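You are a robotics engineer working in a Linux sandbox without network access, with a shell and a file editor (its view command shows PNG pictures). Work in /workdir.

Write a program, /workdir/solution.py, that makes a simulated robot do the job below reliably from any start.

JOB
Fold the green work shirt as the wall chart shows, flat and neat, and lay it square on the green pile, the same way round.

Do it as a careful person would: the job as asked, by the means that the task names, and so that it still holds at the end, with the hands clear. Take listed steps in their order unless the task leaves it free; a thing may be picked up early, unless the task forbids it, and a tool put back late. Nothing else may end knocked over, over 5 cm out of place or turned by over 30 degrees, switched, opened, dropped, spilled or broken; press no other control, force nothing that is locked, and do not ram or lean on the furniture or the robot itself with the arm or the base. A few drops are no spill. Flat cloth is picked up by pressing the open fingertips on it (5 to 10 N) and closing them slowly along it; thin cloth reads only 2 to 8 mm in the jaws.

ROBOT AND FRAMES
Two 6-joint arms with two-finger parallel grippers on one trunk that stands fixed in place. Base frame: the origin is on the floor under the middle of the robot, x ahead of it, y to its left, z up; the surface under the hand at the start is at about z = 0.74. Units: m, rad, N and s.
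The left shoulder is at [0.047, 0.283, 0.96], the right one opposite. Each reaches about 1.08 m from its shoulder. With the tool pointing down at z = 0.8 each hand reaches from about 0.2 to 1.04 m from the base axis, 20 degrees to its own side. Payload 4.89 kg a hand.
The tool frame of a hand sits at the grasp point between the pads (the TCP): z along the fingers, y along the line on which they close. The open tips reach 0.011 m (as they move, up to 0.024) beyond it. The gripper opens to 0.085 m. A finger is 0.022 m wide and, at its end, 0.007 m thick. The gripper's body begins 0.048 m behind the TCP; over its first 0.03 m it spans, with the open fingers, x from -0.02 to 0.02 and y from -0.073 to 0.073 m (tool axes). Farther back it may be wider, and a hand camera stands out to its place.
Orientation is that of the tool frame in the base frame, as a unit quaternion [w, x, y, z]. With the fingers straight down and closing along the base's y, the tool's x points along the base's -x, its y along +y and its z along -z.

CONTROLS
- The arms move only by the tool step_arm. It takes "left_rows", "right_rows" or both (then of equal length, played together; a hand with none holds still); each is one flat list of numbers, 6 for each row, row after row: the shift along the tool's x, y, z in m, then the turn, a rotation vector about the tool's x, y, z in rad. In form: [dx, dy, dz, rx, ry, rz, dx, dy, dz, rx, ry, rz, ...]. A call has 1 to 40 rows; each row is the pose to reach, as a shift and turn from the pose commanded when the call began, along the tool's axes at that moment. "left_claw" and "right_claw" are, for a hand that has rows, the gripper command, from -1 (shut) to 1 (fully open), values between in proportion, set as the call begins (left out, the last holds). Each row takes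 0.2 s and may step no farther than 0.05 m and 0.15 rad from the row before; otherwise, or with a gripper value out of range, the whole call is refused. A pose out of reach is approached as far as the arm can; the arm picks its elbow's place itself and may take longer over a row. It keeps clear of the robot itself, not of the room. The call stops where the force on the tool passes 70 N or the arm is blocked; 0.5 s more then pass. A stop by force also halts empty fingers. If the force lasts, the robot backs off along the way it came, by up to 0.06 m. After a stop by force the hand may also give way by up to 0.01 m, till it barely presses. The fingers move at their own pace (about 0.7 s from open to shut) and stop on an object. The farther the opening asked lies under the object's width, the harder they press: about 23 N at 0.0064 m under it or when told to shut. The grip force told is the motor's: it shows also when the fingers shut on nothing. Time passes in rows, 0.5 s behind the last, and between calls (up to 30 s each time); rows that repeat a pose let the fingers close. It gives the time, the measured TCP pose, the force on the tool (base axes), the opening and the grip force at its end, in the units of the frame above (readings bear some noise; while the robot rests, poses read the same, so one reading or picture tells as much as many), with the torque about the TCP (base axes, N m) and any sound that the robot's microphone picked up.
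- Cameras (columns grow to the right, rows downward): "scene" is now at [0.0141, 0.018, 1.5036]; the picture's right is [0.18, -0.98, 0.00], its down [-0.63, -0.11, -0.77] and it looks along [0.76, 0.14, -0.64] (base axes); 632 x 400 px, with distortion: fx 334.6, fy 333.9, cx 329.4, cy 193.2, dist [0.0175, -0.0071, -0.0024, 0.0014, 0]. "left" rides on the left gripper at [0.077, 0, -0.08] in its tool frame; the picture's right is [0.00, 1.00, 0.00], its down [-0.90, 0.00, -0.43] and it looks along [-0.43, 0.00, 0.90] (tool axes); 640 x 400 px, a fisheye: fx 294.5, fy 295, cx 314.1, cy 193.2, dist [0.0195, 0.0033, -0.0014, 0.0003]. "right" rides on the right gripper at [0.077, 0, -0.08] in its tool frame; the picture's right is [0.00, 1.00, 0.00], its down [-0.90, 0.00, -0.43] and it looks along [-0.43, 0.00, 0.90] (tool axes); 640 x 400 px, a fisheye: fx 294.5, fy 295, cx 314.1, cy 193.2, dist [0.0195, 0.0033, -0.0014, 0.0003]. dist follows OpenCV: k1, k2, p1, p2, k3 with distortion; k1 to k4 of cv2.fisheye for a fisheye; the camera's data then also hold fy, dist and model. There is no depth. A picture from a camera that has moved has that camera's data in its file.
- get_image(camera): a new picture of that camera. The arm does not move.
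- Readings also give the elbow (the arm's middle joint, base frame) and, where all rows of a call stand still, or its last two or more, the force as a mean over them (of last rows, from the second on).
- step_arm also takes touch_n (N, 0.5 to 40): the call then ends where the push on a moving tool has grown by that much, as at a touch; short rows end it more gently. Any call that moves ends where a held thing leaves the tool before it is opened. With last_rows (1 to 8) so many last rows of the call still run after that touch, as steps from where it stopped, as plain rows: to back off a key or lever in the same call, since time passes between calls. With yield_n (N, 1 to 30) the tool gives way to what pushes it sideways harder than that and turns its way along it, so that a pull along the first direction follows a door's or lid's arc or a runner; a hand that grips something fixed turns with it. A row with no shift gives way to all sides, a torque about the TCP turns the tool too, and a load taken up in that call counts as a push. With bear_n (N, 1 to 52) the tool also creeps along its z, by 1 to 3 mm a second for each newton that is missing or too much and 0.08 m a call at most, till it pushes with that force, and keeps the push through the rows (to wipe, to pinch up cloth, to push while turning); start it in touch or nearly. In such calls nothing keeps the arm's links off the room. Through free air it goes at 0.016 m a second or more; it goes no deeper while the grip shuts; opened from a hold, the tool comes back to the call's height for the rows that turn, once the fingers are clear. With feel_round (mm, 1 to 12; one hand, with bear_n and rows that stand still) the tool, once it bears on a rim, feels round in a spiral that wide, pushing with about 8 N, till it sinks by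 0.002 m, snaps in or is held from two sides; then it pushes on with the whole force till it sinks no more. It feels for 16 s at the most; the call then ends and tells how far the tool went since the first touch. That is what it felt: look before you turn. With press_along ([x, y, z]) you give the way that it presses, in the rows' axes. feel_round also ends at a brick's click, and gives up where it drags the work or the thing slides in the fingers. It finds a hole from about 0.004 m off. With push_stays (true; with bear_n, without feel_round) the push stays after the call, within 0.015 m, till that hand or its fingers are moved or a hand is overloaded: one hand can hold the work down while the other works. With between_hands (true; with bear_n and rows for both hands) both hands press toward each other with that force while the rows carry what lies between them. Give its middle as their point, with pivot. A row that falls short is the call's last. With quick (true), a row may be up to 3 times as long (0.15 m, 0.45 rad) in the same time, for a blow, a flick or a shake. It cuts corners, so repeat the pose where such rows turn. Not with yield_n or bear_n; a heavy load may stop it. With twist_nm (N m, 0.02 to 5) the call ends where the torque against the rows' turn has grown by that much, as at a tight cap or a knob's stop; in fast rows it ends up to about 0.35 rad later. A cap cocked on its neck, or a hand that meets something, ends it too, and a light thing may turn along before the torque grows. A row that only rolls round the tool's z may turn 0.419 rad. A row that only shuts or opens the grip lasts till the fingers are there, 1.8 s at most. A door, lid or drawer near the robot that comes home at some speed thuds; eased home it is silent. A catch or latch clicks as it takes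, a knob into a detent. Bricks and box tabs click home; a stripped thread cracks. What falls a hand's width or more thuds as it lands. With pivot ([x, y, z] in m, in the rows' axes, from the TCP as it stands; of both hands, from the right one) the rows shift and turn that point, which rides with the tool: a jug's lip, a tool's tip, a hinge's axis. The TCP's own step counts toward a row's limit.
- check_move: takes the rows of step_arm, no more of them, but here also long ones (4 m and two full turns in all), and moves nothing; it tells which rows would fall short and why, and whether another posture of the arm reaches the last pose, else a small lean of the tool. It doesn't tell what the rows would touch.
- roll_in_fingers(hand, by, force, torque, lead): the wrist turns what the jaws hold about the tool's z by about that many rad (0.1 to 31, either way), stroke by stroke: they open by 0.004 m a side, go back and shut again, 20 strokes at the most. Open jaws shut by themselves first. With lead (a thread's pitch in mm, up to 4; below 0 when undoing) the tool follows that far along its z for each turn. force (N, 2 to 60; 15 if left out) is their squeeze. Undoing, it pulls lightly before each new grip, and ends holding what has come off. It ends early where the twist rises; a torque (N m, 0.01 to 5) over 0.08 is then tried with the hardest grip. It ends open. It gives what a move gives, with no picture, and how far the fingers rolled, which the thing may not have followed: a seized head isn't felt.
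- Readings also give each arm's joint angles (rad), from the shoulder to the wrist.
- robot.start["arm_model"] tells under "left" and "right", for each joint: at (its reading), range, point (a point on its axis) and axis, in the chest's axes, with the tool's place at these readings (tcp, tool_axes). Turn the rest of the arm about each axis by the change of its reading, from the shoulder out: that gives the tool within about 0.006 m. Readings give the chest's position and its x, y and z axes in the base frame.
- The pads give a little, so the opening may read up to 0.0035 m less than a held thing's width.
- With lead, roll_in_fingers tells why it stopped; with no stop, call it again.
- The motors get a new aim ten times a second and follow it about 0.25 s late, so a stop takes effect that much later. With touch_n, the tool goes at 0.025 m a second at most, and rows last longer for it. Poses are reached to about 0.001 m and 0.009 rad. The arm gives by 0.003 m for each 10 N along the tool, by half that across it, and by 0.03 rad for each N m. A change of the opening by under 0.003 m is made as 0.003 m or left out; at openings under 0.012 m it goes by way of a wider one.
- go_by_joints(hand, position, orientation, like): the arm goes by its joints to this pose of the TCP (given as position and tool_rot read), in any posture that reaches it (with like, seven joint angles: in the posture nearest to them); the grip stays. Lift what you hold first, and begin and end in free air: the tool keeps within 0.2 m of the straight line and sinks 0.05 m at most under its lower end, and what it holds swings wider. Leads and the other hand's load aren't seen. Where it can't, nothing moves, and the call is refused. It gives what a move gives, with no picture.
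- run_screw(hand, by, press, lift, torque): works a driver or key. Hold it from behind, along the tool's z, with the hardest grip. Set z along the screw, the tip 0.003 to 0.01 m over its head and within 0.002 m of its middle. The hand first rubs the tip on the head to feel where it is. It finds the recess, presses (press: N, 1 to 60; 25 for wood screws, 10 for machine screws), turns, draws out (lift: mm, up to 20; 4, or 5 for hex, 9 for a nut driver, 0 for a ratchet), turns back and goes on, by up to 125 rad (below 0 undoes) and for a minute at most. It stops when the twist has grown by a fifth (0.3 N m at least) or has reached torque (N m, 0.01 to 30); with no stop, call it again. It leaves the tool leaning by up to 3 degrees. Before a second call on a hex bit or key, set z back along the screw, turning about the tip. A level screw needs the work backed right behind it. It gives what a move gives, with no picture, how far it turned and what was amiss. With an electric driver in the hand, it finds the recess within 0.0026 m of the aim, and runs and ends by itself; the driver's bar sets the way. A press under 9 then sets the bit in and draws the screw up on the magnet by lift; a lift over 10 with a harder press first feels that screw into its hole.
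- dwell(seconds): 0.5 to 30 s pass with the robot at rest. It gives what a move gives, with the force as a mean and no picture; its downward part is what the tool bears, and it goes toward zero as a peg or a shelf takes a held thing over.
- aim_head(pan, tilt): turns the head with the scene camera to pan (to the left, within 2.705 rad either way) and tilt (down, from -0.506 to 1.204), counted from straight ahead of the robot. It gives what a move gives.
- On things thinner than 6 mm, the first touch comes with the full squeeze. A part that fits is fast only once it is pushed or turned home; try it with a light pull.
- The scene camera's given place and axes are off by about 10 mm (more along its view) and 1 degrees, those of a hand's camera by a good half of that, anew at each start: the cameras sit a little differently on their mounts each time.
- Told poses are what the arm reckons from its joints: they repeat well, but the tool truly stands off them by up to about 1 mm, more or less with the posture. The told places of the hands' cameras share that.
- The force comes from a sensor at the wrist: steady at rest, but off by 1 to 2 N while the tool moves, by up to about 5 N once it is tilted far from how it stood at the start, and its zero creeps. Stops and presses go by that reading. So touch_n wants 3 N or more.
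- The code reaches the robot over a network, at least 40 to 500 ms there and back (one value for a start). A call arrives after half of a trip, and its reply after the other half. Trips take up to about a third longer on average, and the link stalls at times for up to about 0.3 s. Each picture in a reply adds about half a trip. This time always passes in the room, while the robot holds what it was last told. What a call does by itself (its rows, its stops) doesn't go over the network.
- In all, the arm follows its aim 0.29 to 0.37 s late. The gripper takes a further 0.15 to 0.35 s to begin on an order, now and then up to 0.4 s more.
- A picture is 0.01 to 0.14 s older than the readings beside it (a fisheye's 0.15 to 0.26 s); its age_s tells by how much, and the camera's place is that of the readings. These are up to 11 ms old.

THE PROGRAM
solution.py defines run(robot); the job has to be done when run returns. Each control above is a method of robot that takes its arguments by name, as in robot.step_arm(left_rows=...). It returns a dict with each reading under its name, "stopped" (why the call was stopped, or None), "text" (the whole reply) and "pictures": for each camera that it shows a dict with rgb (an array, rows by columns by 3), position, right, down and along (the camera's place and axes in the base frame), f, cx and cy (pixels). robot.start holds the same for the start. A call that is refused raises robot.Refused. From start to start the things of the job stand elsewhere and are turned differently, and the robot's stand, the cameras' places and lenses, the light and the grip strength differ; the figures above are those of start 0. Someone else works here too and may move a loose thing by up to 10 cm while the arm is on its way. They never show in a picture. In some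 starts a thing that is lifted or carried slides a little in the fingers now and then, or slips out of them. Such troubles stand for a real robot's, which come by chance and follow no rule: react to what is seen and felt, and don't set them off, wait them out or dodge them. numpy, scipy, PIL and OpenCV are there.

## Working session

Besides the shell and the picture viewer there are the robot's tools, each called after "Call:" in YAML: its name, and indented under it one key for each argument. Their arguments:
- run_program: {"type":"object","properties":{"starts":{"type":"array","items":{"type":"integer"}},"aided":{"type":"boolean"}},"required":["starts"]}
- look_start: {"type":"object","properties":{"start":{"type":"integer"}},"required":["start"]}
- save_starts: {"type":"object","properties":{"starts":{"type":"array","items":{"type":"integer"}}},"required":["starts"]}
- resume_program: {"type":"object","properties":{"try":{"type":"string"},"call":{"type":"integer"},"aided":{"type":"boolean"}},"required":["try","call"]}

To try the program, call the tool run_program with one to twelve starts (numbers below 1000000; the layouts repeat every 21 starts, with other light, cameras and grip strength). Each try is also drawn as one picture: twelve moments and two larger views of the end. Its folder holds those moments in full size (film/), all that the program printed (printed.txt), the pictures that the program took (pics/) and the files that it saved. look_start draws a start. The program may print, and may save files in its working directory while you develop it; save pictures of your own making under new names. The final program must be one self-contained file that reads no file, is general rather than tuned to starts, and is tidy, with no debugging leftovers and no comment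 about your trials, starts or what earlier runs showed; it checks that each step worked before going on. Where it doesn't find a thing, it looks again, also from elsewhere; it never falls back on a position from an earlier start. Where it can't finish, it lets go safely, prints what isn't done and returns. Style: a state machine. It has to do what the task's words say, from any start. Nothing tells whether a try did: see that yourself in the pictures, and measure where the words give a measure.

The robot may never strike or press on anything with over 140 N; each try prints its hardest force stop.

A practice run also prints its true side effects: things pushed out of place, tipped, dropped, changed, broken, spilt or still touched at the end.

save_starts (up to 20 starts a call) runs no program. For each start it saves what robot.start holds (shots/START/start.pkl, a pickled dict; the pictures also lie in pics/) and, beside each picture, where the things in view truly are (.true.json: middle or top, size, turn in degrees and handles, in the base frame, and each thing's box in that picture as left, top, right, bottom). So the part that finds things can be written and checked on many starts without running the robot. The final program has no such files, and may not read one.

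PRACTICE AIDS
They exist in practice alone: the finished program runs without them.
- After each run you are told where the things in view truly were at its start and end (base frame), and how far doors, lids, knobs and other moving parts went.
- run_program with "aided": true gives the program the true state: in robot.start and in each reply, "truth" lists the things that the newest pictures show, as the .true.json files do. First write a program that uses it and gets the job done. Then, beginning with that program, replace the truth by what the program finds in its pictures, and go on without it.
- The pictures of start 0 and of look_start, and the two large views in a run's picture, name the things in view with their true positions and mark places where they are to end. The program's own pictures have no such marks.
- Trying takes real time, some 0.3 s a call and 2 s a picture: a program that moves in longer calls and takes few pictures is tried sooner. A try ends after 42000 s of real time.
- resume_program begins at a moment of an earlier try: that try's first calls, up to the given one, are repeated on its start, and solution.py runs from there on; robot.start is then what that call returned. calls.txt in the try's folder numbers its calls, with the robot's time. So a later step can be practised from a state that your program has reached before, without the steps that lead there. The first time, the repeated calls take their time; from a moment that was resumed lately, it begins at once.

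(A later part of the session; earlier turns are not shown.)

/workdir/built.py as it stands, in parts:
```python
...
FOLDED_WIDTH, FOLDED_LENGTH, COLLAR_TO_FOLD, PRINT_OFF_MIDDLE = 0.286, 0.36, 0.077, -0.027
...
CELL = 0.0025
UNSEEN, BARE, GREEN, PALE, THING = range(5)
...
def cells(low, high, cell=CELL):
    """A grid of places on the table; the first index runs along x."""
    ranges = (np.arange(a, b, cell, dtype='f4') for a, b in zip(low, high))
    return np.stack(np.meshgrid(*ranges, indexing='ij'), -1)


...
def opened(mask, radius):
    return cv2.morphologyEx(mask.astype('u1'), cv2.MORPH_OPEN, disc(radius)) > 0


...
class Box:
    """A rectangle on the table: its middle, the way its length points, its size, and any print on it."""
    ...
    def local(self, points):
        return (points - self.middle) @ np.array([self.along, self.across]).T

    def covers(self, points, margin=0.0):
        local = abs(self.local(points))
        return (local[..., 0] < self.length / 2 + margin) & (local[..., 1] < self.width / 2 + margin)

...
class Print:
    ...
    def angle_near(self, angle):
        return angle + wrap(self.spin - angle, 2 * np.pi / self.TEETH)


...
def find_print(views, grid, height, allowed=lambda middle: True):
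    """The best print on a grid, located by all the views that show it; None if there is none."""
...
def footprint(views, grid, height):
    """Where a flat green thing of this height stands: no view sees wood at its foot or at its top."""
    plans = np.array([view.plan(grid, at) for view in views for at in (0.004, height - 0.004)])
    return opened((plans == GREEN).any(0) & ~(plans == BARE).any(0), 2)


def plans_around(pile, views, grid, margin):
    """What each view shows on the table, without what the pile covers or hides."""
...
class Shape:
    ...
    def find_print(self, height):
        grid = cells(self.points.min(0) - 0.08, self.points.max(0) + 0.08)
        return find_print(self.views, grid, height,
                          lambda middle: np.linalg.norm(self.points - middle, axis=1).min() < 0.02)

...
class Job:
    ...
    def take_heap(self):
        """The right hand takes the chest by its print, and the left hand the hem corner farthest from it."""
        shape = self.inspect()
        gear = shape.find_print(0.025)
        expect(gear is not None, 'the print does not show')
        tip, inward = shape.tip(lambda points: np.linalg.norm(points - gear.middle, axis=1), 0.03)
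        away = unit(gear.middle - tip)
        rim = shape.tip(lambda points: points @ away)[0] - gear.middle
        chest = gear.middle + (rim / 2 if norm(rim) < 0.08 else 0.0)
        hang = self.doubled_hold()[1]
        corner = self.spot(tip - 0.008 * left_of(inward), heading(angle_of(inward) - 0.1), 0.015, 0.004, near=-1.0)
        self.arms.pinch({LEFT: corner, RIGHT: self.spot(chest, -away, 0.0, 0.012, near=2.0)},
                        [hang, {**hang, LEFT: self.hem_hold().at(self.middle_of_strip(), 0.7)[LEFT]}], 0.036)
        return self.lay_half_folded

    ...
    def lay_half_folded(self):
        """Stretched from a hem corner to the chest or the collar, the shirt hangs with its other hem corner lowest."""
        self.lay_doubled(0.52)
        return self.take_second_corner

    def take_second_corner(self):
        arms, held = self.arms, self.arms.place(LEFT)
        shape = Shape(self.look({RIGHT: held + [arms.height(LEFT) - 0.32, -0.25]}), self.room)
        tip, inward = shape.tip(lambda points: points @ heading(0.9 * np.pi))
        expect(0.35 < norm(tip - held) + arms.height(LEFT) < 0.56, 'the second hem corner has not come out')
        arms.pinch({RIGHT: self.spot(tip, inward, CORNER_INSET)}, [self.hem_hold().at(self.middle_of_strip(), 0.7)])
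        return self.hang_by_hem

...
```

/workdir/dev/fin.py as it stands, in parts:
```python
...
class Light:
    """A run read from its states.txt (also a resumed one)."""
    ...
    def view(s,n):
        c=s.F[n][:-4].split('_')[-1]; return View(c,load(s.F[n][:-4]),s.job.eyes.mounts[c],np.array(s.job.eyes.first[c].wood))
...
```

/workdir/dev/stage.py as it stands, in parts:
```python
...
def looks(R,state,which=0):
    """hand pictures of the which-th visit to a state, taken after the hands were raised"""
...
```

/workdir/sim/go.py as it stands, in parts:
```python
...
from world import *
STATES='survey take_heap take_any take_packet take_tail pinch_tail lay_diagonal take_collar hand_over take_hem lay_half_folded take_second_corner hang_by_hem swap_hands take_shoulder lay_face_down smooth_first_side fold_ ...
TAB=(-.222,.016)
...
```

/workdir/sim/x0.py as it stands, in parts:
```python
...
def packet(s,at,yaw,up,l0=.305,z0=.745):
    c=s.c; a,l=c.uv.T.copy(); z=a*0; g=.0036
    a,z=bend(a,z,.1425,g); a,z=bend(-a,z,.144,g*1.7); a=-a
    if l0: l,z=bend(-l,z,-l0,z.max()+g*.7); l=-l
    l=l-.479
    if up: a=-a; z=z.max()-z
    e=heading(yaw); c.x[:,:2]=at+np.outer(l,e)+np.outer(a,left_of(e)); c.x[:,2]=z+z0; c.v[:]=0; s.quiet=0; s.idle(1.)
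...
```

View /workdir/pics/a1.png

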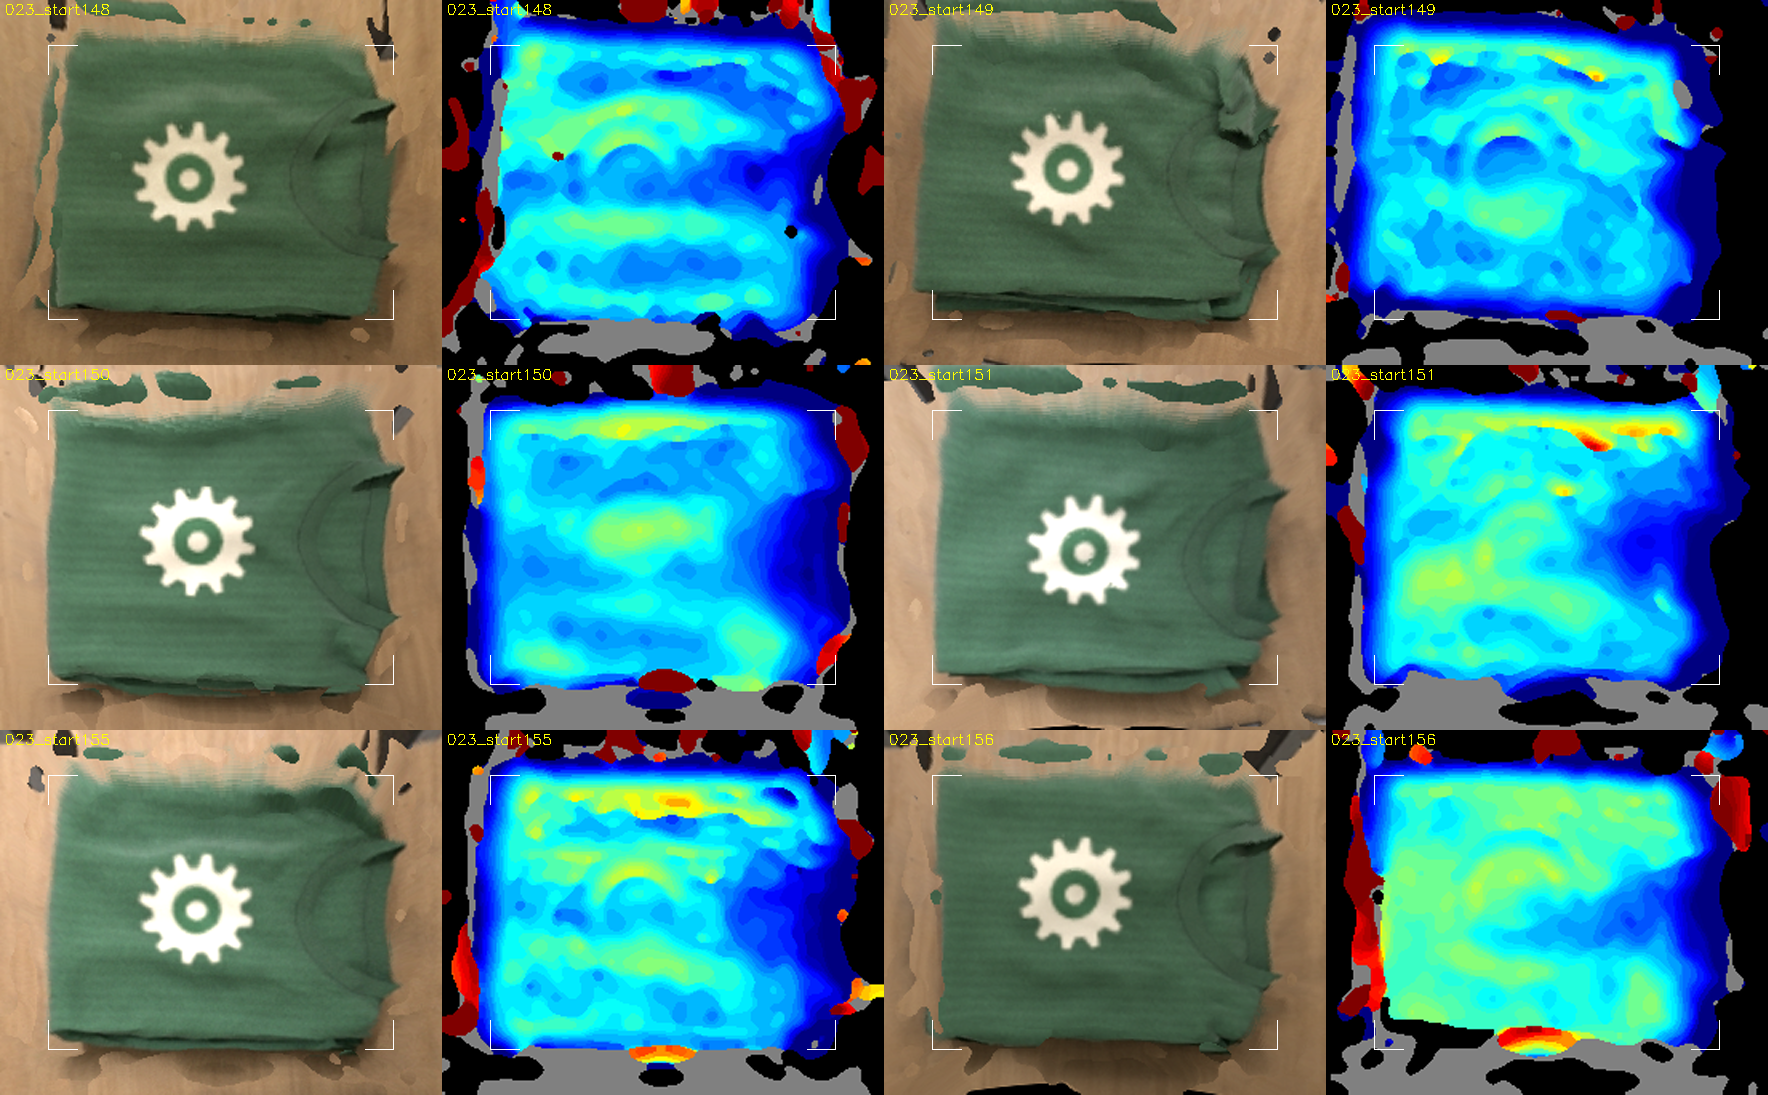

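View /workdir/pics/a2.png

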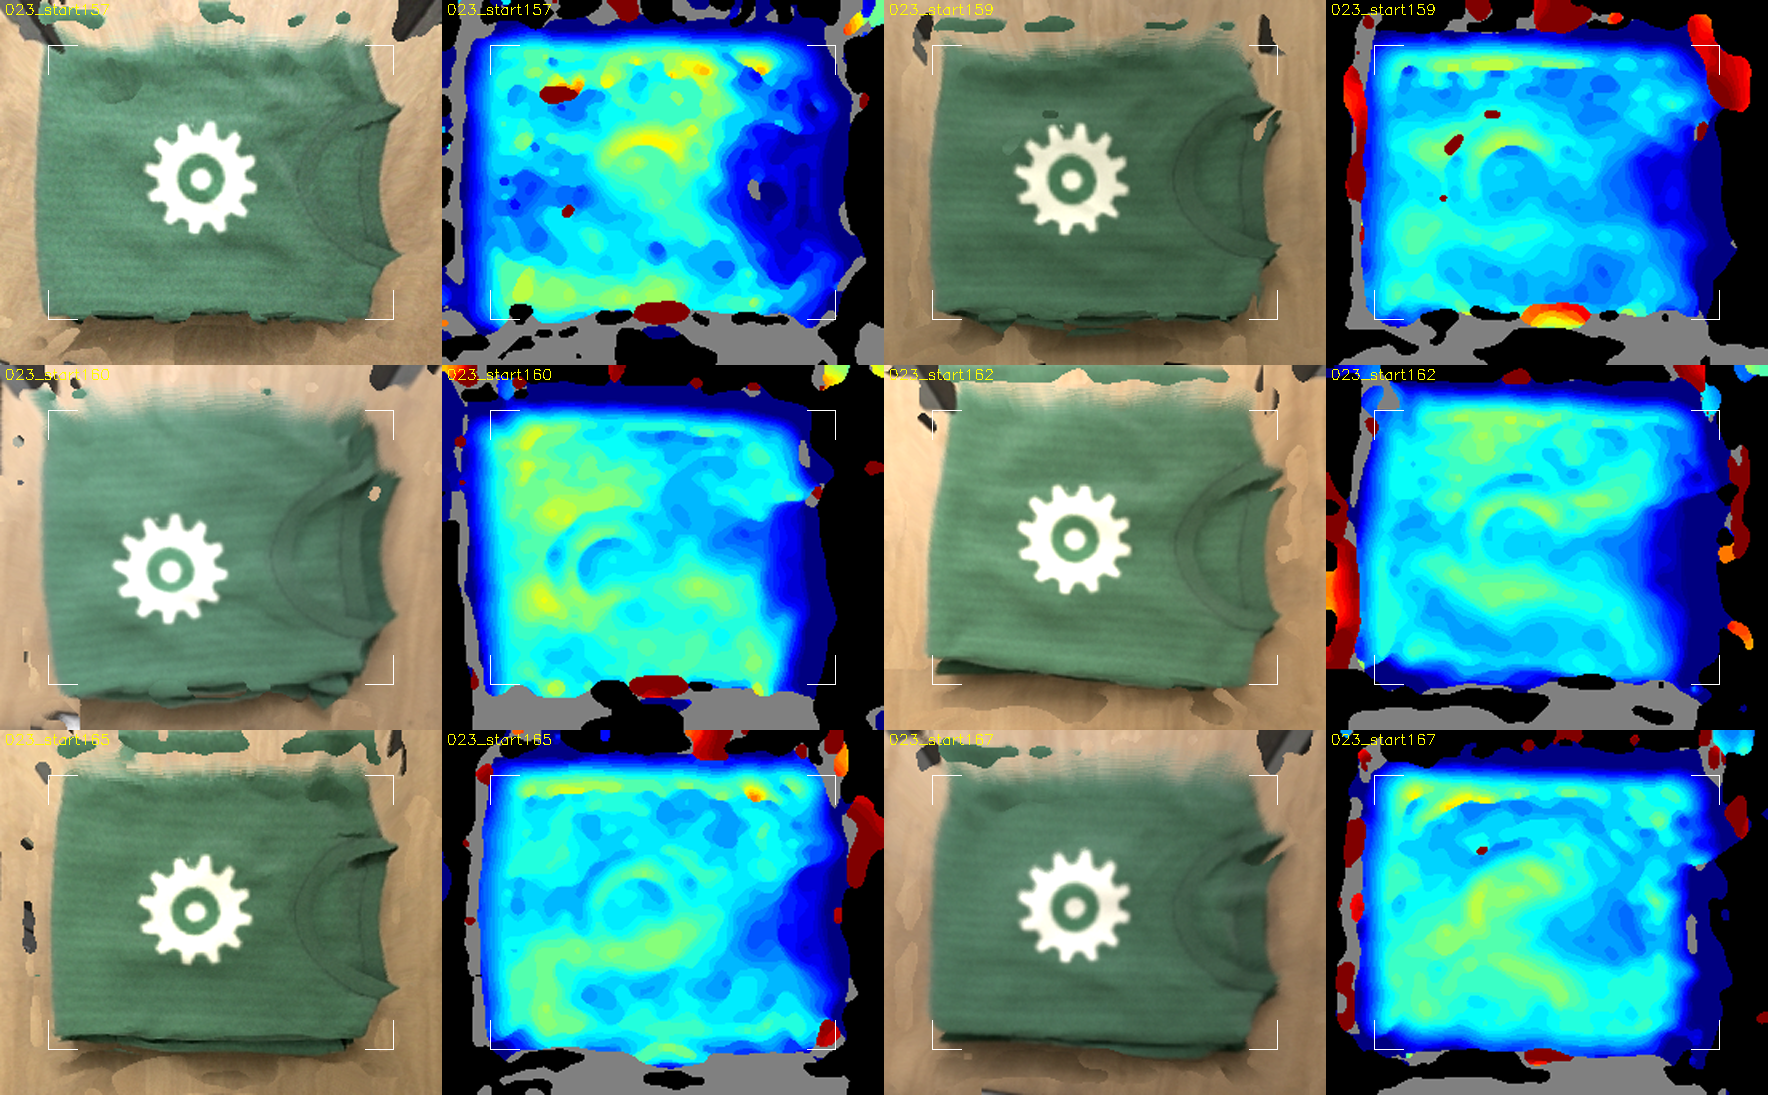

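```bash
cd /workdir/dev && python end.py 023_start160 turn_over,draw_collar | cut -c1-260; python end.py 023_start149 turn_over,draw_collar | cut -c1-260; python end.py 023_start148 turn_over | cut -c1-260; sed -n '/===== fold_hem_up/,/===== draw_collar/p' ../runs/023_start160/log.txt | cut -c1-330; cat stage.py | head -70
```

```text
023_start160
   73 turn_o fold R -177  315 L  -80  604 | sh R   95  223 L  172  531 | neck  -35  252 z -37 | hem  -92  297,  127  246 | top   20 open 0.28 l [-0.134  0.304] z-0.016 F[-0.3  0.5  5.2] w0.0624 r [0.089 0.252] z-0.015 F[-0.4 -0.7  8.4] w0.0632
   74 turn_o fold R -173  303 L  -83  585 | sh R  118  232 L  171  510 | neck  -34  256 z -26 | hem  -98  289,  118  232 | top   18 open 0.26 l [-0.133  0.303] z-0.009 F[-0.8 -2.  10.1] w0.0072 r [0.091 0.252] z-0.008 F[-0.5  1.9 14.9] w0.0083
   75 turn_o fold R -114  511 L -117  556 | sh R  143  394 L  178  467 | neck   12  482 z 351 | hem  -46  528,  157  443 | top  376 open 0.09 l [-0.088  0.538] z0.370 F[ 1.4 -0.5 -1.1] w0.0067 r [0.128 0.465] z0.370 F[-0.7  0.3 -0.5] w0.0077
   76 turn_o fold R -103   39 L  -24   76 | sh R -208  299 L -180  330 | neck -138  190 z 348 | hem -148  264,  -63   65 | top  375 open 0.09 l [-0.172  0.3  ] z0.370 F[-0.5 -0.8 -1. ] w0.0064 r [-0.065  0.101] z0.369 F[-0.1  0.4 -0.7] w0.0072
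   77 turn_o fold R -226 -161 L -278 -143 | sh R -201  115 L -262  139 | neck -269    3 z 328 | hem -245   81, -270 -143 | top  345 open 0.08 l [-0.251  0.129] z0.336 F[ 1.1 -1.4 -0.5] w0.0064 r [-0.249 -0.118] z0.339 F[ 0.5  1.7 -0.4] w0.0072
   78 turn_o fold R -202 -158 L  -33 -156 | sh R -222  122 L  -61  146 | neck  -79    1 z 198 | hem  -52   77,  -77 -139 | top  224 open 0.17 l [-0.058  0.122] z0.213 F[ 0.6 -1.1 -0.4] w0.0064 r [-0.056 -0.112] z0.213 F[-0.2  1.   0. ] w0.0072
   79 turn_o fold R -167 -161 L -187  117 | sh R  123 -151 L   90  138 | neck   82    2 z  50 | hem  102   79,   88 -136 | top   65 open 0.27 l [0.097 0.126] z0.051 F[-0.6 -0.6  0.1] w0.0064 r [ 0.108 -0.111] z0.048 F[-0.6  1.   0.1] w0.0067
   80 draw_c fold R -168 -162 L -189  116 | sh R  126 -169 L  128  119 | neck  124   -0 z  11 | hem  122   68,  128 -145 | top   51 open 0.28 l [0.129 0.19 ] z0.176 F[-0.3 -0.2 -0.3] w0.0451 r [ 0.134 -0.127] z0.176 F[-0.3  0.  -0.2] w0.0448
   81 draw_c fold R -168 -162 L -189  116 | sh R  126 -169 L  128  119 | neck  124   -0 z  11 | hem  122   68,  128 -145 | top   51 open 0.28 l [-0.013  0.306] z0.403 F[ 0.3 -0.5  0.3] w0.0451 r [-0.    -0.001] z0.404 F[ 0.1 -0.  -0.1] w0.0448
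   85 draw_c fold R -168 -162 L -189  116 | sh R  126 -169 L  130  118 | neck  123    1 z   5 | hem  122   64,  128 -145 | top   41 open 0.28 r [0.118 0.007] z0.020 F[-0.7  0.1  6.1] w0.0707
   86 draw_c fold R -164 -160 L -178  114 | sh R  125 -169 L  134  117 | neck  154   -7 z   2 | hem  138   59,  132 -144 | top   47 open 0.29 r [ 0.153 -0.002] z0.018 F[-3.3  0.4  4. ] w0.0704
   87 draw_c fold R -166 -161 L -181  114 | sh R  125 -169 L  134  117 | neck  147   -5 z   2 | hem  136   59,  130 -144 | top   44 open 0.29 r [ 0.153 -0.002] z0.138 F[-0.1  0.2 -0.8] w0.0701
023_start149
   81 turn_o fold R  -91  285 L  -28  605 | sh R  154  225 L  236  551 | neck   26  247 z -37 | hem   -7  289,  105  273 | top    8 open 0.29 l [-0.062  0.306] z-0.020 F[-1.   0.3  6.9] w0.0824 r [0.16  0.256] z-0.021 F[-3.   0.4 11.5] w0.0835
   82 turn_o fold R -104  304 L  -37  576 | sh R  180  252 L  229  525 | neck   25  262 z -25 | hem  -11  288,  105  268 | top    3 open 0.25 l [-0.059  0.304] z-0.006 F[-0.2  1.3 12.4] w0.0108 r [0.166 0.255] z-0.009 F[ 2.4  3.3 14.8] w0.0079
   83 turn_o fold R -102  475 L  -53  535 | sh R  136  372 L  188  427 | neck   34  456 z 355 | hem   10  502,  116  463 | top  385 open 0.08 l [-0.038  0.513] z0.372 F[ 0.2 -0.9 -0.6] w0.0083 r [0.165 0.429] z0.370 F[ 0.5  1.6 -1.2] w0.0072
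   84 turn_o fold R  -59   59 L  -52   61 | sh R -208  295 L -178  313 | neck -143  189 z 354 | hem -137  243,  -78  138 | top  385 open 0.06 l [-0.162  0.281] z0.365 F[ 0.9 -1.4 -0.6] w0.0083 r [-0.064  0.079] z0.364 F[ 1.1  0.7 -1.1] w0.0068
   85 turn_o fold R -250 -139 L -256 -138 | sh R -284  151 L -256  159 | neck -261   23 z 331 | hem -218   73, -235  -60 | top  344 open 0.06 l [-0.234  0.122] z0.327 F[-0.5 -2.   0.1] w0.0083 r [-0.25  -0.116] z0.338 F[ 0.8  2.  -1. ] w0.0068
   86 turn_o fold R  -58 -140 L -203 -112 | sh R  -49  131 L -197  157 | neck  -79   21 z 205 | hem  -48   71,  -48  -57 | top  227 open 0.15 l [-0.057  0.121] z0.212 F[-0.1 -1.1 -0.1] w0.0079 r [-0.056 -0.118] z0.214 F[ 0.7  1.8 -1. ] w0.0068
   87 turn_o fold R -193 -118 L -173  160 | sh R  102 -134 L  103  138 | neck   83   24 z  55 | hem  121   81,  110  -56 | top   65 open 0.25 l [0.102 0.126] z0.048 F[-0.9 -2.1  0.7] w0.0079 r [ 0.107 -0.116] z0.050 F[ 2.2  2.1 -0.9] w0.0068
   88 draw_c fold R -193 -118 L -173  160 | sh R  117 -139 L  130  135 | neck  139   20 z  14 | hem  139   62,  117  -54 | top   43 open 0.27 l [0.149 0.19 ] z0.175 F[ 0.6 -0.4  0.2] w0.0454 r [ 0.15  -0.134] z0.176 F[ 0.2  0.1 -0.1] w0.0446
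   89 draw_c fold R -193 -118 L -173  160 | sh R  117 -139 L  130  135 | neck  139   20 z  14 | hem  139   62,  117  -54 | top   43 open 0.27 l [0.019 0.307] z0.403 F[ 0.3 -1.1  0.9] w0.0454 r [ 0.001 -0.003] z0.404 F[ 0.5  1.  -0.8] w0.0446
   93 draw_c fold R -193 -118 L -173  160 | sh R  117 -139 L  131  135 | neck  139   22 z   2 | hem  137   62,  117  -54 | top   37 open 0.27 r [0.135 0.019] z0.020 F[-0.5  1.7  7.7] w0.0716
   94 draw_c fold R -192 -117 L -171  159 | sh R  118 -139 L  134  134 | neck  162   11 z   2 | hem  141   59,  118  -53 | top   37 open 0.27 r [0.169 0.   ] z0.019 F[-3.7  1.7  4.9] w0.0709
   95 draw_c fold R -192 -117 L -171  160 | sh R  117 -139 L  133  133 | neck  156   11 z   2 | hem  140   58,  117  -53 | top   38 open 0.28 r [ 0.17 -0.  ] z0.119 F[ 1.   1.  -1.1] w0.0698
   96 draw_c fold R -192 -117 L -171  160 | sh R  117 -139 L  133  133 | neck  156   11 z   2 | hem  140   58,  117  -53 | top   38 open 0.28 r [0.169 0.   ] z0.139 F[ 0.4  0.8 -1.3] w0.0698
023_start148
   92 turn_o fold R  -72  207 L  -89  525 | sh R  207  218 L  190  540 | neck   64  198 z -37 | hem    3  215,  131  241 | top    5 open 0.29 l [-0.05   0.226] z-0.017 F[-0.2 -0.8  5.1] w0.0689 r [0.182 0.237] z-0.018 F[-0.4  0.7  5.9] w0.0693
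   93 turn_o fold R  -79  227 L  -89  505 | sh R  206  237 L  190  521 | neck   63  210 z -22 | hem   12  227,  134  235 | top    6 open 0.26 l [-0.049  0.225] z-0.006 F[ 0.8  3.2 10. ] w0.0088 r [0.183 0.237] z-0.008 F[-0.7  2.1 11.2] w0.0084
   94 turn_o fold R -112  436 L  -97  483 | sh R  171  437 L  163  481 | neck   32  442 z 352 | hem  -13  474,  102  460 | top  373 open 0.06 l [-0.075  0.467] z0.370 F[ 0.5  0.2 -0.5] w0.0088 r [0.151 0.454] z0.370 F[-0.4  0.9  0. ] w0.008
   95 turn_o fold R  -46   60 L  -17   95 | sh R -223  283 L -188  301 | neck -134  173 z 351 | hem -132  229,  -74  135 | top  375 open 0.06 l [-0.173  0.274] z0.370 F[ 0.2  0.2 -0.1] w0.0084 r [-0.046  0.094] z0.370 F[0.1 0.5 0. ] w0.0076
   96 turn_o fold R -249 -142 L -174 -123 | sh R -261  132 L -218  137 | neck -261    5 z 338 | hem -248   64, -241  -69 | top  358 open 0.07 l [-0.246  0.125] z0.342 F[ 1.4 -1.7  0.3] w0.008 r [-0.238 -0.119] z0.344 F[ 0.6  1.3 -0.7] w0.0076
   97 turn_o fold R  -44 -145 L -199 -139 | sh R -199  140 L  -52  147 | neck  -68    7 z 212 | hem  -53   63,  -49  -67 | top  230 open 0.15 l [-0.052  0.124] z0.220 F[ 0.6 -1.6  0.8] w0.008 r [-0.048 -0.117] z0.221 F[ 0.7  0.6 -0.2] w0.0076
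   98 turn_o fold R -172 -134 L -167  148 | sh R  112 -142 L  102  149 | neck   90   10 z  56 | hem  113   69,  109  -66 | top   73 open 0.25 l [0.102 0.13 ] z0.057 F[ 0.4 -2.6  2.3] w0.008 r [ 0.116 -0.114] z0.056 F[ 0.6 -0.7  0.2] w0.0076
===== fold_hem_up 113.3
#59 fold_hem_up step_arm rows=11 {'quick': True, 'left_claw': 0.0588235294117645, 'right_claw': 0.0588235294117645} t=117.1 wall=5817 stopped=None
     left [0.4956, 0.1643, 1.18] F [0.3, -1.4, -0.4] w 0.0448
     right [0.4958, -0.1736, 1.1795] F [0.2, -0.2, -0.4] w 0.0451
     T {'name': 'green work shirt', 'centre': [0.494, -0.028, 0.747], 'corners': [[0.366, 0.329, 0.754], [0.357, -0.31, 0.744], [0.627, -0.319, 0.76], [0.618, 0.331, 0.754]], 'top_z': 0.776, 'own_corners': [[0.429, 0.341, 0.744], [0.534, 0.321, 0.755], [0.424, -0.204, 0.768], [0.531, -0.205, 0.751]], 'lies_open': 0.5, 'neck': [0
#60 fold_hem_up get_image rows=0 {'camera': 'left'} t=None wall=5819 stopped=None
#61 fold_hem_up get_image rows=0 {'camera': 'right'} t=None wall=5821 stopped=None
#62 fold_hem_up get_image rows=0 {'camera': 'scene'} t=None wall=5822 stopped=None
     pinch {'left': ([0.397, 0.308, 0.745], -0.01), 'right': ([0.588, 0.308, 0.745], -0.01)}
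#63 fold_hem_up step_arm rows=9 {'quick': True, 'left_claw': 0.2941176470588234, 'right_claw': 0.2941176470588234} t=120.6 wall=5855 stopped=None
     left [0.3932, 0.3078, 0.7638] F [-1.1, -1.2, 5.9] w 0.0557
     right [0.5866, 0.3081, 0.7642] F [-1.1, -0.6, 3.4] w 0.0557
     T {'name': 'green work shirt', 'centre': [0.494, -0.028, 0.746], 'corners': [[0.366, 0.328, 0.753], [0.357, -0.31, 0.744], [0.627, -0.319, 0.76], [0.618, 0.329, 0.756]], 'top_z': 0.776, 'own_corners': [[0.429, 0.341, 0.744], [0.535, 0.321, 0.755], [0.424, -0.204, 0.768], [0.531, -0.205, 0.751]], 'lies_open': 0.5, 'neck': [0
#64 fold_hem_up step_arm rows=3 {'bear_n': 6.5} t=122.0 wall=5920 stopped=None
     left [0.3931, 0.3078, 0.7638] F [-0.6, -1.3, 6.8] w 0.0557
     right [0.5865, 0.3083, 0.7637] F [-0.6, -1.0, 6.4] w 0.0557
     T {'name': 'green work shirt', 'centre': [0.494, -0.028, 0.746], 'corners': [[0.366, 0.328, 0.753], [0.357, -0.31, 0.744], [0.627, -0.319, 0.76], [0.618, 0.329, 0.756]], 'top_z': 0.776, 'own_corners': [[0.429, 0.341, 0.743], [0.535, 0.321, 0.755], [0.424, -0.204, 0.768], [0.531, -0.205, 0.751]], 'lies_open': 0.5, 'neck': [0
#65 fold_hem_up step_arm rows=6 {'bear_n': 6.5, 'left_claw': -1.0, 'right_claw': -1.0} t=125.0 wall=6101 stopped=None
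     left [0.3934, 0.3079, 0.7679] F [-0.3, -0.4, 10.6] w 0.0064
     right [0.5874, 0.3082, 0.7682] F [1.1, -1.1, 6.0] w 0.0061
     T {'name': 'green work shirt', 'centre': [0.497, -0.013, 0.747], 'corners': [[0.371, 0.315, 0.751], [0.361, -0.297, 0.744], [0.626, -0.315, 0.75], [0.605, 0.332, 0.767]], 'top_z': 0.78, 'own_corners': [[0.427, 0.329, 0.742], [0.538, 0.335, 0.777], [0.43, -0.19, 0.767], [0.538, -0.19, 0.752]], 'lies_open': 0.5, 'neck': [0.50
#66 fold_hem_up step_arm rows=10 {'left_claw': -1.0, 'right_claw': -1.0} t=128.4 wall=6301 stopped=None
     left [0.3844, 0.1915, 1.0063] F [1.7, -0.3, -0.1] w 0.0051
     right [0.5964, 0.1885, 1.0065] F [-1.8, -0.1, -0.7] w 0.0048
     T {'name': 'green work shirt', 'centre': [0.494, 0.062, 0.793], 'corners': [[0.363, 0.206, 0.994], [0.364, -0.181, 0.744], [0.631, -0.191, 0.749], [0.627, 0.197, 0.925]], 'top_z': 1.02, 'own_corners': [[0.427, 0.217, 0.986], [0.554, 0.178, 1.018], [0.429, -0.072, 0.767], [0.537, -0.068, 0.752]], 'lies_open': 0.33, 'neck': [
#67 fold_hem_up step_arm rows=9 {'left_claw': -1.0, 'quick': True, 'right_claw': -1.0} t=131.0 wall=6474 stopped=None
     left [0.3869, -0.1112, 0.7883] F [2.5, 0.0, 0.1] w 0.0051
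     right [0.6008, -0.1199, 0.7832] F [-1.7, -0.1, -1.5] w 0.0045
     T {'name': 'green work shirt', 'centre': [0.493, -0.011, 0.752], 'corners': [[0.362, 0.14, 0.761], [0.364, -0.181, 0.744], [0.631, -0.191, 0.75], [0.629, 0.139, 0.749]], 'top_z': 0.793, 'own_corners': [[0.425, -0.082, 0.778], [0.55, -0.146, 0.777], [0.427, -0.077, 0.753], [0.536, -0.069, 0.749]], 'lies_open': 0.28, 'neck': 
===== measure_packet 131.0
#68 measure_packet step_arm rows=8 {'quick': True, 'left_claw': 0.0588235294117645, 'right_claw': 0.0588235294117645} t=134.4 wall=6860 stopped=None
     left [0.3298, -0.1707, 0.878] F [0.2, -0.9, -0.7] w 0.0451
     right [0.6491, -0.1739, 0.8786] F [-0.5, -0.4, -0.9] w 0.0445
     T {'name': 'green work shirt', 'centre': [0.517, -0.046, 0.756], 'corners': [[0.345, -0.182, 0.751], [0.625, -0.241, 0.749], [0.663, 0.09, 0.768], [0.404, 0.12, 0.773]], 'top_z': 0.885, 'own_corners': [[0.431, -0.189, 0.746], [0.676, -0.156, 0.779], [0.434, -0.101, 0.76], [0.541, -0.107, 0.745]], 'lies_open': 0.3, 'neck': [
#69 measure_packet step_arm rows=8 {'quick': True, 'left_claw': 0.0588235294117645, 'right_claw': 0.0588235294117645} t=136.8 wall=6979 stopped=None
     left [0.506, 0.0799, 1.1788] F [-0.1, -0.4, -0.4] w 0.0451
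     right [0.5312, -0.3798, 1.1791] F [0.2, 0.3, -0.4] w 0.0445
     T {'name': 'green work shirt', 'centre': [0.514, -0.053, 0.752], 'corners': [[0.345, -0.182, 0.751], [0.626, -0.241, 0.747], [0.665, 0.075, 0.754], [0.406, 0.118, 0.776]], 'top_z': 0.807, 'own_corners': [[0.431, -0.189, 0.746], [0.653, -0.211, 0.742], [0.434, -0.101, 0.76], [0.541, -0.107, 0.745]], 'lies_open': 0.29, 'neck'
#70 measure_packet get_image rows=0 {'camera': 'left'} t=None wall=6985 stopped=None
#71 measure_packet get_image rows=0 {'camera': 'right'} t=None wall=6994 stopped=None
     T {'name': 'folded green shirt', 'centre': [0.559, -0.473, 0.769], 'size': [0.286, 0.372, 0.02], 'yaw': -83.0, 'tilt': 0, 'foot_top_z': [0.76, 0.779]}
     T {'name': 'folded green shirt', 'centre': [0.573, -0.459, 0.749], 'size': [0.286, 0.372, 0.02], 'yaw': -85.0, 'tilt': 0, 'foot_top_z': [0.736, 0.762]}
#72 measure_packet get_image rows=0 {'camera': 'scene'} t=None wall=6997 stopped=None
===== turn_over 136.8
     pinch {'left': ([0.386, -0.183, 0.745], -0.11), 'right': ([0.612, -0.209, 0.745], -0.11)}
#73 turn_over step_arm rows=9 {'quick': True, 'left_claw': 0.45882352941176463, 'right_claw': 0.45882352941176463} t=140.2 wall=7057 stopped=None
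     left [0.3892, -0.1872, 0.7633] F [-0.4, 0.5, 5.2] w 0.0624
     right [0.6169, -0.2119, 0.7641] F [-0.3, -0.7, 8.4] w 0.0632
     T {'name': 'green work shirt', 'centre': [0.514, -0.054, 0.751], 'corners': [[0.345, -0.182, 0.751], [0.626, -0.24, 0.741], [0.665, 0.075, 0.754], [0.406, 0.117, 0.778]], 'top_z': 0.799, 'own_corners': [[0.431, -0.189, 0.746], [0.655, -0.213, 0.742], [0.433, -0.102, 0.758], [0.541, -0.107, 0.745]], 'lies_open': 0.28, 'neck'
#74 turn_over step_arm rows=8 {'bear_n': 6.5, 'left_claw': -1.0, 'right_claw': -1.0} t=143.5 wall=7288 stopped=None
     left [0.3899, -0.1885, 0.7701] F [-0.5, -2.1, 10.1] w 0.0072
     right [0.6187, -0.2117, 0.7709] F [-0.7, 1.8, 14.9] w 0.0083
     T {'name': 'green work shirt', 'centre': [0.514, -0.072, 0.752], 'corners': [[0.35, -0.193, 0.756], [0.648, -0.228, 0.76], [0.667, 0.054, 0.757], [0.405, 0.097, 0.767]], 'top_z': 0.797, 'own_corners': [[0.427, -0.198, 0.75], [0.648, -0.228, 0.76], [0.432, -0.122, 0.758], [0.539, -0.125, 0.745]], 'lies_open': 0.26, 'neck': [
#75 turn_over step_arm rows=9 {'quick': True, 'left_claw': -1.0, 'right_claw': -1.0} t=146.3 wall=7427 stopped=None
     left [0.4064, 0.0501, 1.1492] F [1.4, -0.3, -1.1] w 0.0067
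     right [0.6291, 0.004, 1.1485] F [-0.7, 0.2, -0.5] w 0.0077
     T {'name': 'green work shirt', 'centre': [0.523, 0.017, 0.986], 'corners': [[0.384, 0.02, 0.919], [0.653, -0.064, 0.878], [0.679, 0.012, 1.136], [0.375, 0.065, 1.078]], 'top_z': 1.155, 'own_corners': [[0.449, 0.045, 1.135], [0.661, -0.014, 1.145], [0.449, 0.038, 1.02], [0.538, 0.003, 0.994]], 'lies_open': 0.09, 'neck': [0.5
#76 turn_over step_arm rows=9 {'left_claw': -1.0, 'right_claw': -1.0} t=148.8 wall=7561 stopped=None
     left [0.3517, -0.1963, 1.1486] F [-0.4, -0.9, -1.0] w 0.0064
     right [0.4819, -0.3808, 1.1477] F [-0.1, 0.4, -0.7] w 0.0072
     T {'name': 'green work shirt', 'centre': [0.413, -0.3, 0.983], 'corners': [[0.316, -0.202, 0.916], [0.452, -0.447, 0.874], [0.526, -0.4, 1.136], [0.34, -0.167, 1.076]], 'top_z': 1.154, 'own_corners': [[0.38, -0.229, 1.135], [0.489, -0.416, 1.143], [0.377, -0.234, 1.01], [0.411, -0.321, 0.981]], 'lies_open': 0.09, 'neck': [0
#77 turn_over step_arm rows=8 {'quick': True, 'left_claw': -1.0, 'right_claw': -1.0} t=151.2 wall=7666 stopped=None
     left [0.2943, -0.3754, 1.1149] F [1.3, -1.3, -0.5] w 0.0064
     right [0.3262, -0.62, 1.118] F [0.3, 1.7, -0.4] w 0.0072
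     T {'name': 'green work shirt', 'centre': [0.322, -0.509, 0.954], 'corners': [[0.282, -0.367, 1.08], [0.301, -0.649, 0.846], [0.354, -0.66, 1.095], [0.345, -0.383, 0.83]], 'top_z': 1.124, 'own_corners': [[0.306, -0.422, 1.116], [0.308, -0.648, 1.111], [0.32, -0.445, 0.972], [0.303, -0.526, 0.936]], 'lies_open': 0.08, 'neck':
#78 turn_over step_arm rows=7 {'left_claw': -1.0, 'right_claw': -1.0} t=154.2 wall=7815 stopped=None
     left [0.4866, -0.3589, 0.9924] F [0.7, -1.0, -0.4] w 0.0064
     right [0.5169, -0.5911, 0.9921] F [-0.3, 1.0, 0.0] w 0.0072
     T {'name': 'green work shirt', 'centre': [0.453, -0.497, 0.848], 'corners': [[0.324, -0.379, 0.784], [0.378, -0.654, 0.791], [0.545, -0.632, 0.974], [0.481, -0.335, 0.948]], 'top_z': 1.003, 'own_corners': [[0.498, -0.403, 0.982], [0.499, -0.62, 0.991], [0.491, -0.442, 0.823], [0.419, -0.482, 0.811]], 'lies_open': 0.17, 'nec
#79 turn_over step_arm rows=7 {'left_claw': -1.0, 'right_claw': -1.0} t=156.5 wall=7964 stopped=None
     left [0.6398, -0.3363, 0.8301] F [-0.5, -0.7, 0.1] w 0.0064
     right [0.6799, -0.5701, 0.8269] F [-0.7, 0.9, 0.1] w 0.0067
     T {'name': 'green work shirt', 'centre': [0.52, -0.487, 0.795], 'corners': [[0.359, -0.38, 0.801], [0.413, -0.653, 0.798], [0.699, -0.608, 0.809], [0.632, -0.325, 0.795]], 'top_z': 0.844, 'own_corners': [[0.651, -0.382, 0.826], [0.663, -0.597, 0.836], [0.521, -0.443, 0.784], [0.472, -0.479, 0.798]], 'lies_open': 0.27, 'neck
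===== draw_collar 156.5
"""stage.py batch state [starts] -> pics/a.png: merged top views at the look of a state, with truth."""
import sys,pickle,os; from rv import *
def get(run):
    return Run(run)
def merged(R,ns,mid,hx,hy,k=700,h=.005,gain=1.):
    px,py=int(2*hx*k),int(2*hy*k)
    g=np.stack(np.meshgrid(mid[0]+(px/2-np.arange(px))/k,mid[1]+(py/2-np.arange(py))/k,indexing='ij'),-1).astype('f4')
    best=np.full((px,py),-9.);out=np.zeros((px,py,3),'u1')
    for n in ns:
        v=R.view(n); u,w=v.pixels(np.dstack([g,np.full((px,py),TABLE+h,'f4')]))
        wood=np.exp(v.wood[2]); im=np.clip(cv2.remap(v.picture['rgb'],u,w,cv2.INTER_CUBIC)*(gain*175/wood),0,255).astype('u1')[...,::-1]
        d=np.linalg.norm(np.dstack([g-v.place[:2],np.full((px,py),v.place[2]-TABLE)]),axis=2)
        fing=cv2.remap(grown((v.kinds==UNSEEN)|(v.kinds==THING)&(np.arange(400)[:,None]>215),3).astype('u1'),u,w,cv2.INTER_NEAREST)
        sc=np.where((u>2)&(u<637)&(w>2)&(w<397),-d-2*fing,-8)
        m=sc>best; out[m]=im[m]; best[m]=sc[m]
    class T: pass
    t=T(); t.im=np.ascontiguousarray(out); t.p=lambda q:(int(round(py/2-(q[1]-mid[1])*k)),int(round(px/2-(q[0]-mid[0])*k)))
    t.dot=lambda q,c=(0,0,255),r=2:cv2.circle(t.im,t.p(q),r,c,-1)
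    t.line=lambda a,b,c=(0,255,255):cv2.line(t.im,t.p(a),t.p(b),c,1)
    t.text=lambda s,y=16:cv2.putText(t.im,s,(4,y),0,.5,(0,255,255),1)
    def grip(pos,yaw,op=.045):
        for s in(-1,1): m=vec(*pos[:2])+s*left_of(heading(yaw))*op/2; t.line(m-.011*heading(yaw),m+.011*heading(yaw))
    t.grip=grip
    return t
def looks(R,state,which=0):
    """hand pictures of the which-th visit to a state, taken after the hands were raised"""
    ns=[n for n in sorted(R.state) if R.state[n]==state]; visits=[]
    log=open(f'/workdir/runs/{R.run}/log.txt').read().split('\n'); cur=None; out=[]; n=0; moved=False
    for l in log:
        if l.startswith('====='):
            cur=[] if l.split()[1]==state else None; moved=False
            if cur is not None: out.append(cur)
        m=re.match(r'#(\d+) \S+ (\S+) rows=\d+ (\{.*\})',l)
        if m and cur is not None:
            if m[2]=='step_arm': moved=True
            elif moved and 'scene' not in m[3]: cur.append(int(m[1]))
    return out[which] if len(out)>which else []
if __name__=='__main__':
    b,state=sys.argv[1:3]; starts=sys.argv[3].split(',') if len(sys.argv)>3 and sys.argv[3]!='all' else sorted((d.split('start')[1] for d in glob.glob(f'/workdir/runs/{b}_*')),key=int)
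    o=dict(k=700,cols=3,hx=.3,hy=.4,h=.005,which=0); o.update(eval(sys.argv[4]) if len(sys.argv)>4 else {})
    ims=[]
    for s in starts:
        R=Run(f'{b}_start{s}'); ns=looks(R,state,o['which'])
        if not ns: continue
        T=R.T[ns[-1]]; P=np.array(T['own_corners']+[T['neck']])[:,:2]; mid=(P.min(0)+P.max(0))/2
        if state=='square_up': mid=R.room.pile.middle
        t=merged(R,ns,mid,o['hx'],o['hy'],o['k'],o['h'])
        for q in P: t.dot(q)
        for n,p in R.pinch.items():
            if R.state.get(n)==state and n>ns[0] and n<ns[-1]+3:
                for pos,yaw in p.values(): t.grip(pos,yaw)
        t.text(f"{s} top {T['top_z']-.74:.3f}"); ims.append(t.im)
        print(s,ns,'own',np.round(np.array(T['own_corners'])-[0,0,.74],3).tolist(),'neck',T['neck'])
    sheet(ims,o['cols'])
```

```bash
cd /workdir/runs && for d in $(grep -l "===== take_tail\|===== take_any\|===== swap_hands\|===== take_packet" */log.txt | xargs -n1 dirname); do echo "$d: $(grep '^=====' $d/log.txt | awk '{print $2}' | tr '\n' ' ' | sed 's/survey take_heap//; s/lay_half_folded/LHF/g; s/take_second_corner/TSC/g; s/hang_by_hem/HBH/g; s/take_shoulder lay_face_down/TS LFD/g')"; echo "     $(tr '\n' '|' < $d/printed.txt | cut -c1-330)"; done; ls | cut -d_ -f1 | uniq -c
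```

```text
006_start13:  LHF put_down take_heap take_tail put_down take_heap take_heap take_tail LHF TSC 
     lay_half_folded: the left hand is empty|take_tail: the left hand is empty|take_heap: the right hand is empty|take_second_corner: the right hand is empty|Not done: the shirt does not lie folded and square on the pile.|
006_start18:  LHF put_down take_heap take_heap take_tail take_heap toss put_down take_heap toss put_down take_heap toss put_down take_heap toss put_down take_heap 
     lay_half_folded: the left hand is empty|take_heap: the right hand is empty|take_tail: the right hand is empty|stopped before take_heap|The shirt lies folded on the pile.|
006_start19:  take_heap take_tail LHF TSC TSC TSC 
     take_heap: the left hand is empty|take_second_corner: the right hand is empty|take_second_corner: the right hand is empty|take_second_corner: the right hand is empty|Not done: the shirt does not lie folded and square on the pile.|
006_start5:  LHF put_down take_heap take_tail put_down take_heap take_tail LHF TSC TSC 
     lay_half_folded: the left hand is empty|take_tail: the left hand is empty|take_second_corner: the right hand is empty|take_second_corner: the right hand is empty|Not done: the shirt does not lie folded and square on the pile.|
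007_start13:  LHF TSC HBH swap_hands take_hem HBH swap_hands hand_over take_any take_tail pinch_tail lay_diagonal take_collar LHF TSC HBH 
     swap_hands: the left hand fell short of its aim|hang_by_hem: the hands do not hold the two hem corners|Not done: the shirt does not lie folded and square on the pile.|
007_start17:  LHF TSC HBH TS LFD fold_second_side fold_hem_up turn_over square_up take_packet take_tail pinch_tail lay_diagonal take_collar 
     square_up: stopped in row 6 (left hand): the arm was blocked (arm near the other arm); the commanded pose is now the measured one|stopped before take_collar|
007_start19:  LHF TSC HBH hand_over take_any take_tail pinch_tail lay_diagonal take_collar LHF TSC HBH hand_over take_any take_tail pinch_tail 
     hang_by_hem: the hands do not hold the two hem corners|hang_by_hem: the hands do not hold the two hem corners|Not done: the shirt does not lie folded and square on the pile.|
007_start5:  LHF take_tail pinch_tail lay_diagonal take_collar LHF TSC HBH TS LFD fold_second_side fold_hem_up turn_over square_up 
     lay_half_folded: forced|stopped before square_up|
007_start8:  LHF TSC HBH TS LFD fold_second_side fold_hem_up turn_over take_any take_any take_tail pinch_tail 
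     turn_over: the left hand fell short of its aim|take_any: the left hand fell short of its aim|Not done: the shirt does not lie folded and square on the pile.|
008_start0:  LHF TSC HBH TS LFD smooth_first_side fold_second_side fold_hem_up measure_packet make_room measure_packet fetch_pile measure_packet turn_over clear_up return_pile return_pile take_any 
     turn_over: the cloth is out of reach|return_pile: stopped in row 3 (right hand): the held thing left the tool; the commanded pose is now the measured one|stopped before take_any|Not done: the shirt does not lie folded on the pile.|
008_start9:  LHF TSC HBH TS LFD take_tail 
     lay_face_down: the left hand fell short of its aim|stopped before take_tail|Not done: the shirt does not lie folded on the pile.|
017_start26:  LHF TSC HBH TS LFD smooth_first_side fold_second_side fold_hem_up hand_over take_tail 
     fold_hem_up: the left hand fell short of its aim|hand_over: stopped in row 10 (left hand): the arm was blocked (arm near the other arm); the commanded pose is now the measured one|stopped before take_tail|Not done: the shirt does not lie folded on the pile.|
017_start31:  LHF TSC HBH TS LFD smooth_first_side fold_second_side fold_hem_up hand_over take_tail 
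     fold_hem_up: the left hand fell short of its aim|hand_over: stopped in row 10 (left hand): the arm was blocked (arm near the other arm); the commanded pose is now the measured one|stopped before take_tail|Not done: the shirt does not lie folded on the pile.|
017_start36:  LHF TSC HBH take_shoulder take_tail 
     take_shoulder: the shoulder does not lie open|stopped before take_tail|Not done: the shirt does not lie folded on the pile.|
017_start39:  LHF TSC HBH TS LFD smooth_first_side fold_second_side fold_hem_up hand_over take_any 
     fold_hem_up: the left hand fell short of its aim|stopped before take_any|Not done: the shirt does not lie folded on the pile.|
      1 003
      3 004
     12 005
     12 006
     12 007
      6 008
      1 009
      1 010
      1 011
      1 012
      1 013
      1 014
      1 015
      1 016
     12 017
     12 018
      8 019
      1 020
     12 021
     12 022
     12 023
```

```bash
cd /workdir/dev && cat > sq.py <<'EOF'
"""sq.py prefix: square_print's numbers replayed on the pictures of check and look_over"""
from fin import *
for d in sorted(glob.glob(f'/workdir/runs/{sys.argv[1]}*')):
    run=d.split('/')[-1]; o=[]
    for name in('draw_collar','check','look_over'):
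        R=Light(run,name); ns=looks(R,name,0)[:2]; views=[R.view(n) for n in ns]; pile=R.room.pile
        grid=cells(pile.middle-.3,pile.middle+.3); gear=find_print(views,grid,R.job.pile_top+.02)
        on_table = (grid[..., 0] > R.room.front + 0.025) & (grid[..., 1] > R.room.wall + 0.025)
        plans = plans_around(Box(pile.middle, pile.angle, pile.length, pile.width, gear), views, grid, 0.03)
        out = opened((plans == GREEN).any(0) & ~(plans == BARE).any(0), 2) & on_table
        old = footprint(views, grid, gear.height) & on_table & ~pile.covers(grid, 0.025)
        off = pile.local(gear.middle) - [PRINT_OFF_MIDDLE, 0.0]
        o.append('%s off %4.0f %4.0f turn %5.2f h %3.0f out %4.0f old %4.0f'%(name[:5],*(off*1000),gear.angle_near(pile.angle)-pile.angle,(gear.height-R.job.pile_top)*1000,out.sum()*CELL**2*1e6,old.sum()*CELL**2*1e6))
    print(run[4:],' | '.join(o),'f2s %.3f w %.3f'%(R.job.fold_to_shoulders,R.job.packet.width))
EOF
python sq.py 023
```

```text
start148 draw_ off  -19    1 turn -0.00 h  28 out    0 old    0 | check off   -8    4 turn  0.01 h  28 out    0 old    0 | look_ off   -6    5 turn -0.01 h  20 out    0 old    0 f2s 0.345 w 0.285
start149 draw_ off  -18   17 turn  0.01 h  34 out    0 old    0 | check off  -11   14 turn -0.01 h  32 out    0 old    0 | look_ off  -12   14 turn -0.02 h  32 out    0 old    0 f2s 0.352 w 0.282
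start150 draw_ off   -2    8 turn  0.03 h  24 out    0 old    0 | check off    4    7 turn  0.01 h  26 out    0 old    0 | look_ off    4    7 turn  0.01 h  26 out    0 old    0 f2s 0.358 w 0.281
start151 draw_ off    6   -2 turn -0.07 h  32 out    0 old    0 | check off    6   -1 turn -0.07 h  36 out    0 old    0 | look_ off    4   -4 turn -0.05 h  32 out    0 old    0 f2s 0.352 w 0.282
start155 draw_ off   -7    5 turn -0.04 h  34 out    0 old    0 | check off    1    4 turn -0.03 h  32 out    0 old    0 | look_ off    1    3 turn -0.04 h  30 out    0 old    0 f2s 0.350 w 0.283
start156 draw_ off  -10   23 turn -0.02 h  30 out    0 old    0 | check off   -5   20 turn -0.04 h  30 out    0 old    0 | look_ off   -4   19 turn -0.02 h  28 out    0 old    0 f2s 0.351 w 0.279
start157 draw_ off    8    6 turn  0.00 h  40 out    0 old    0 | check off    8    6 turn -0.00 h  42 out    0 old    0 | look_ off    9    6 turn -0.01 h  38 out    0 old    0 f2s 0.370 w 0.281
start159 draw_ off  -16    3 turn  0.03 h  30 out    0 old    0 | check off   -7    2 turn  0.01 h  30 out    0 old    0 | look_ off   -9    4 turn -0.00 h  30 out    0 old    0 f2s 0.347 w 0.280
start160 draw_ off  -33  -21 turn  0.15 h  30 out    0 old    0 | check off  -23  -22 turn  0.12 h  32 out    0 old    0 | look_ off  -25  -23 turn  0.11 h  30 out    0 old    0 f2s 0.333 w 0.283
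start162 draw_ off  -13    6 turn -0.03 h  32 out    0 old    0 | check off   -5    8 turn -0.03 h  34 out    0 old    0 | look_ off   -5    9 turn -0.04 h  32 out    0 old    0 f2s 0.351 w 0.290
start165 draw_ off   -3    2 turn -0.02 h  30 out    0 old    0 | check off    1    3 turn -0.02 h  30 out    0 old    0 | look_ off    1    3 turn -0.02 h  32 out    0 old    0 f2s 0.357 w 0.288
start167 draw_ off  -14    8 turn -0.02 h  32 out    0 old    0 | check off   -5    7 turn -0.02 h  30 out    0 old    0 | look_ off   -6    6 turn -0.02 h  28 out    0 old    0 f2s 0.358 w 0.277
```

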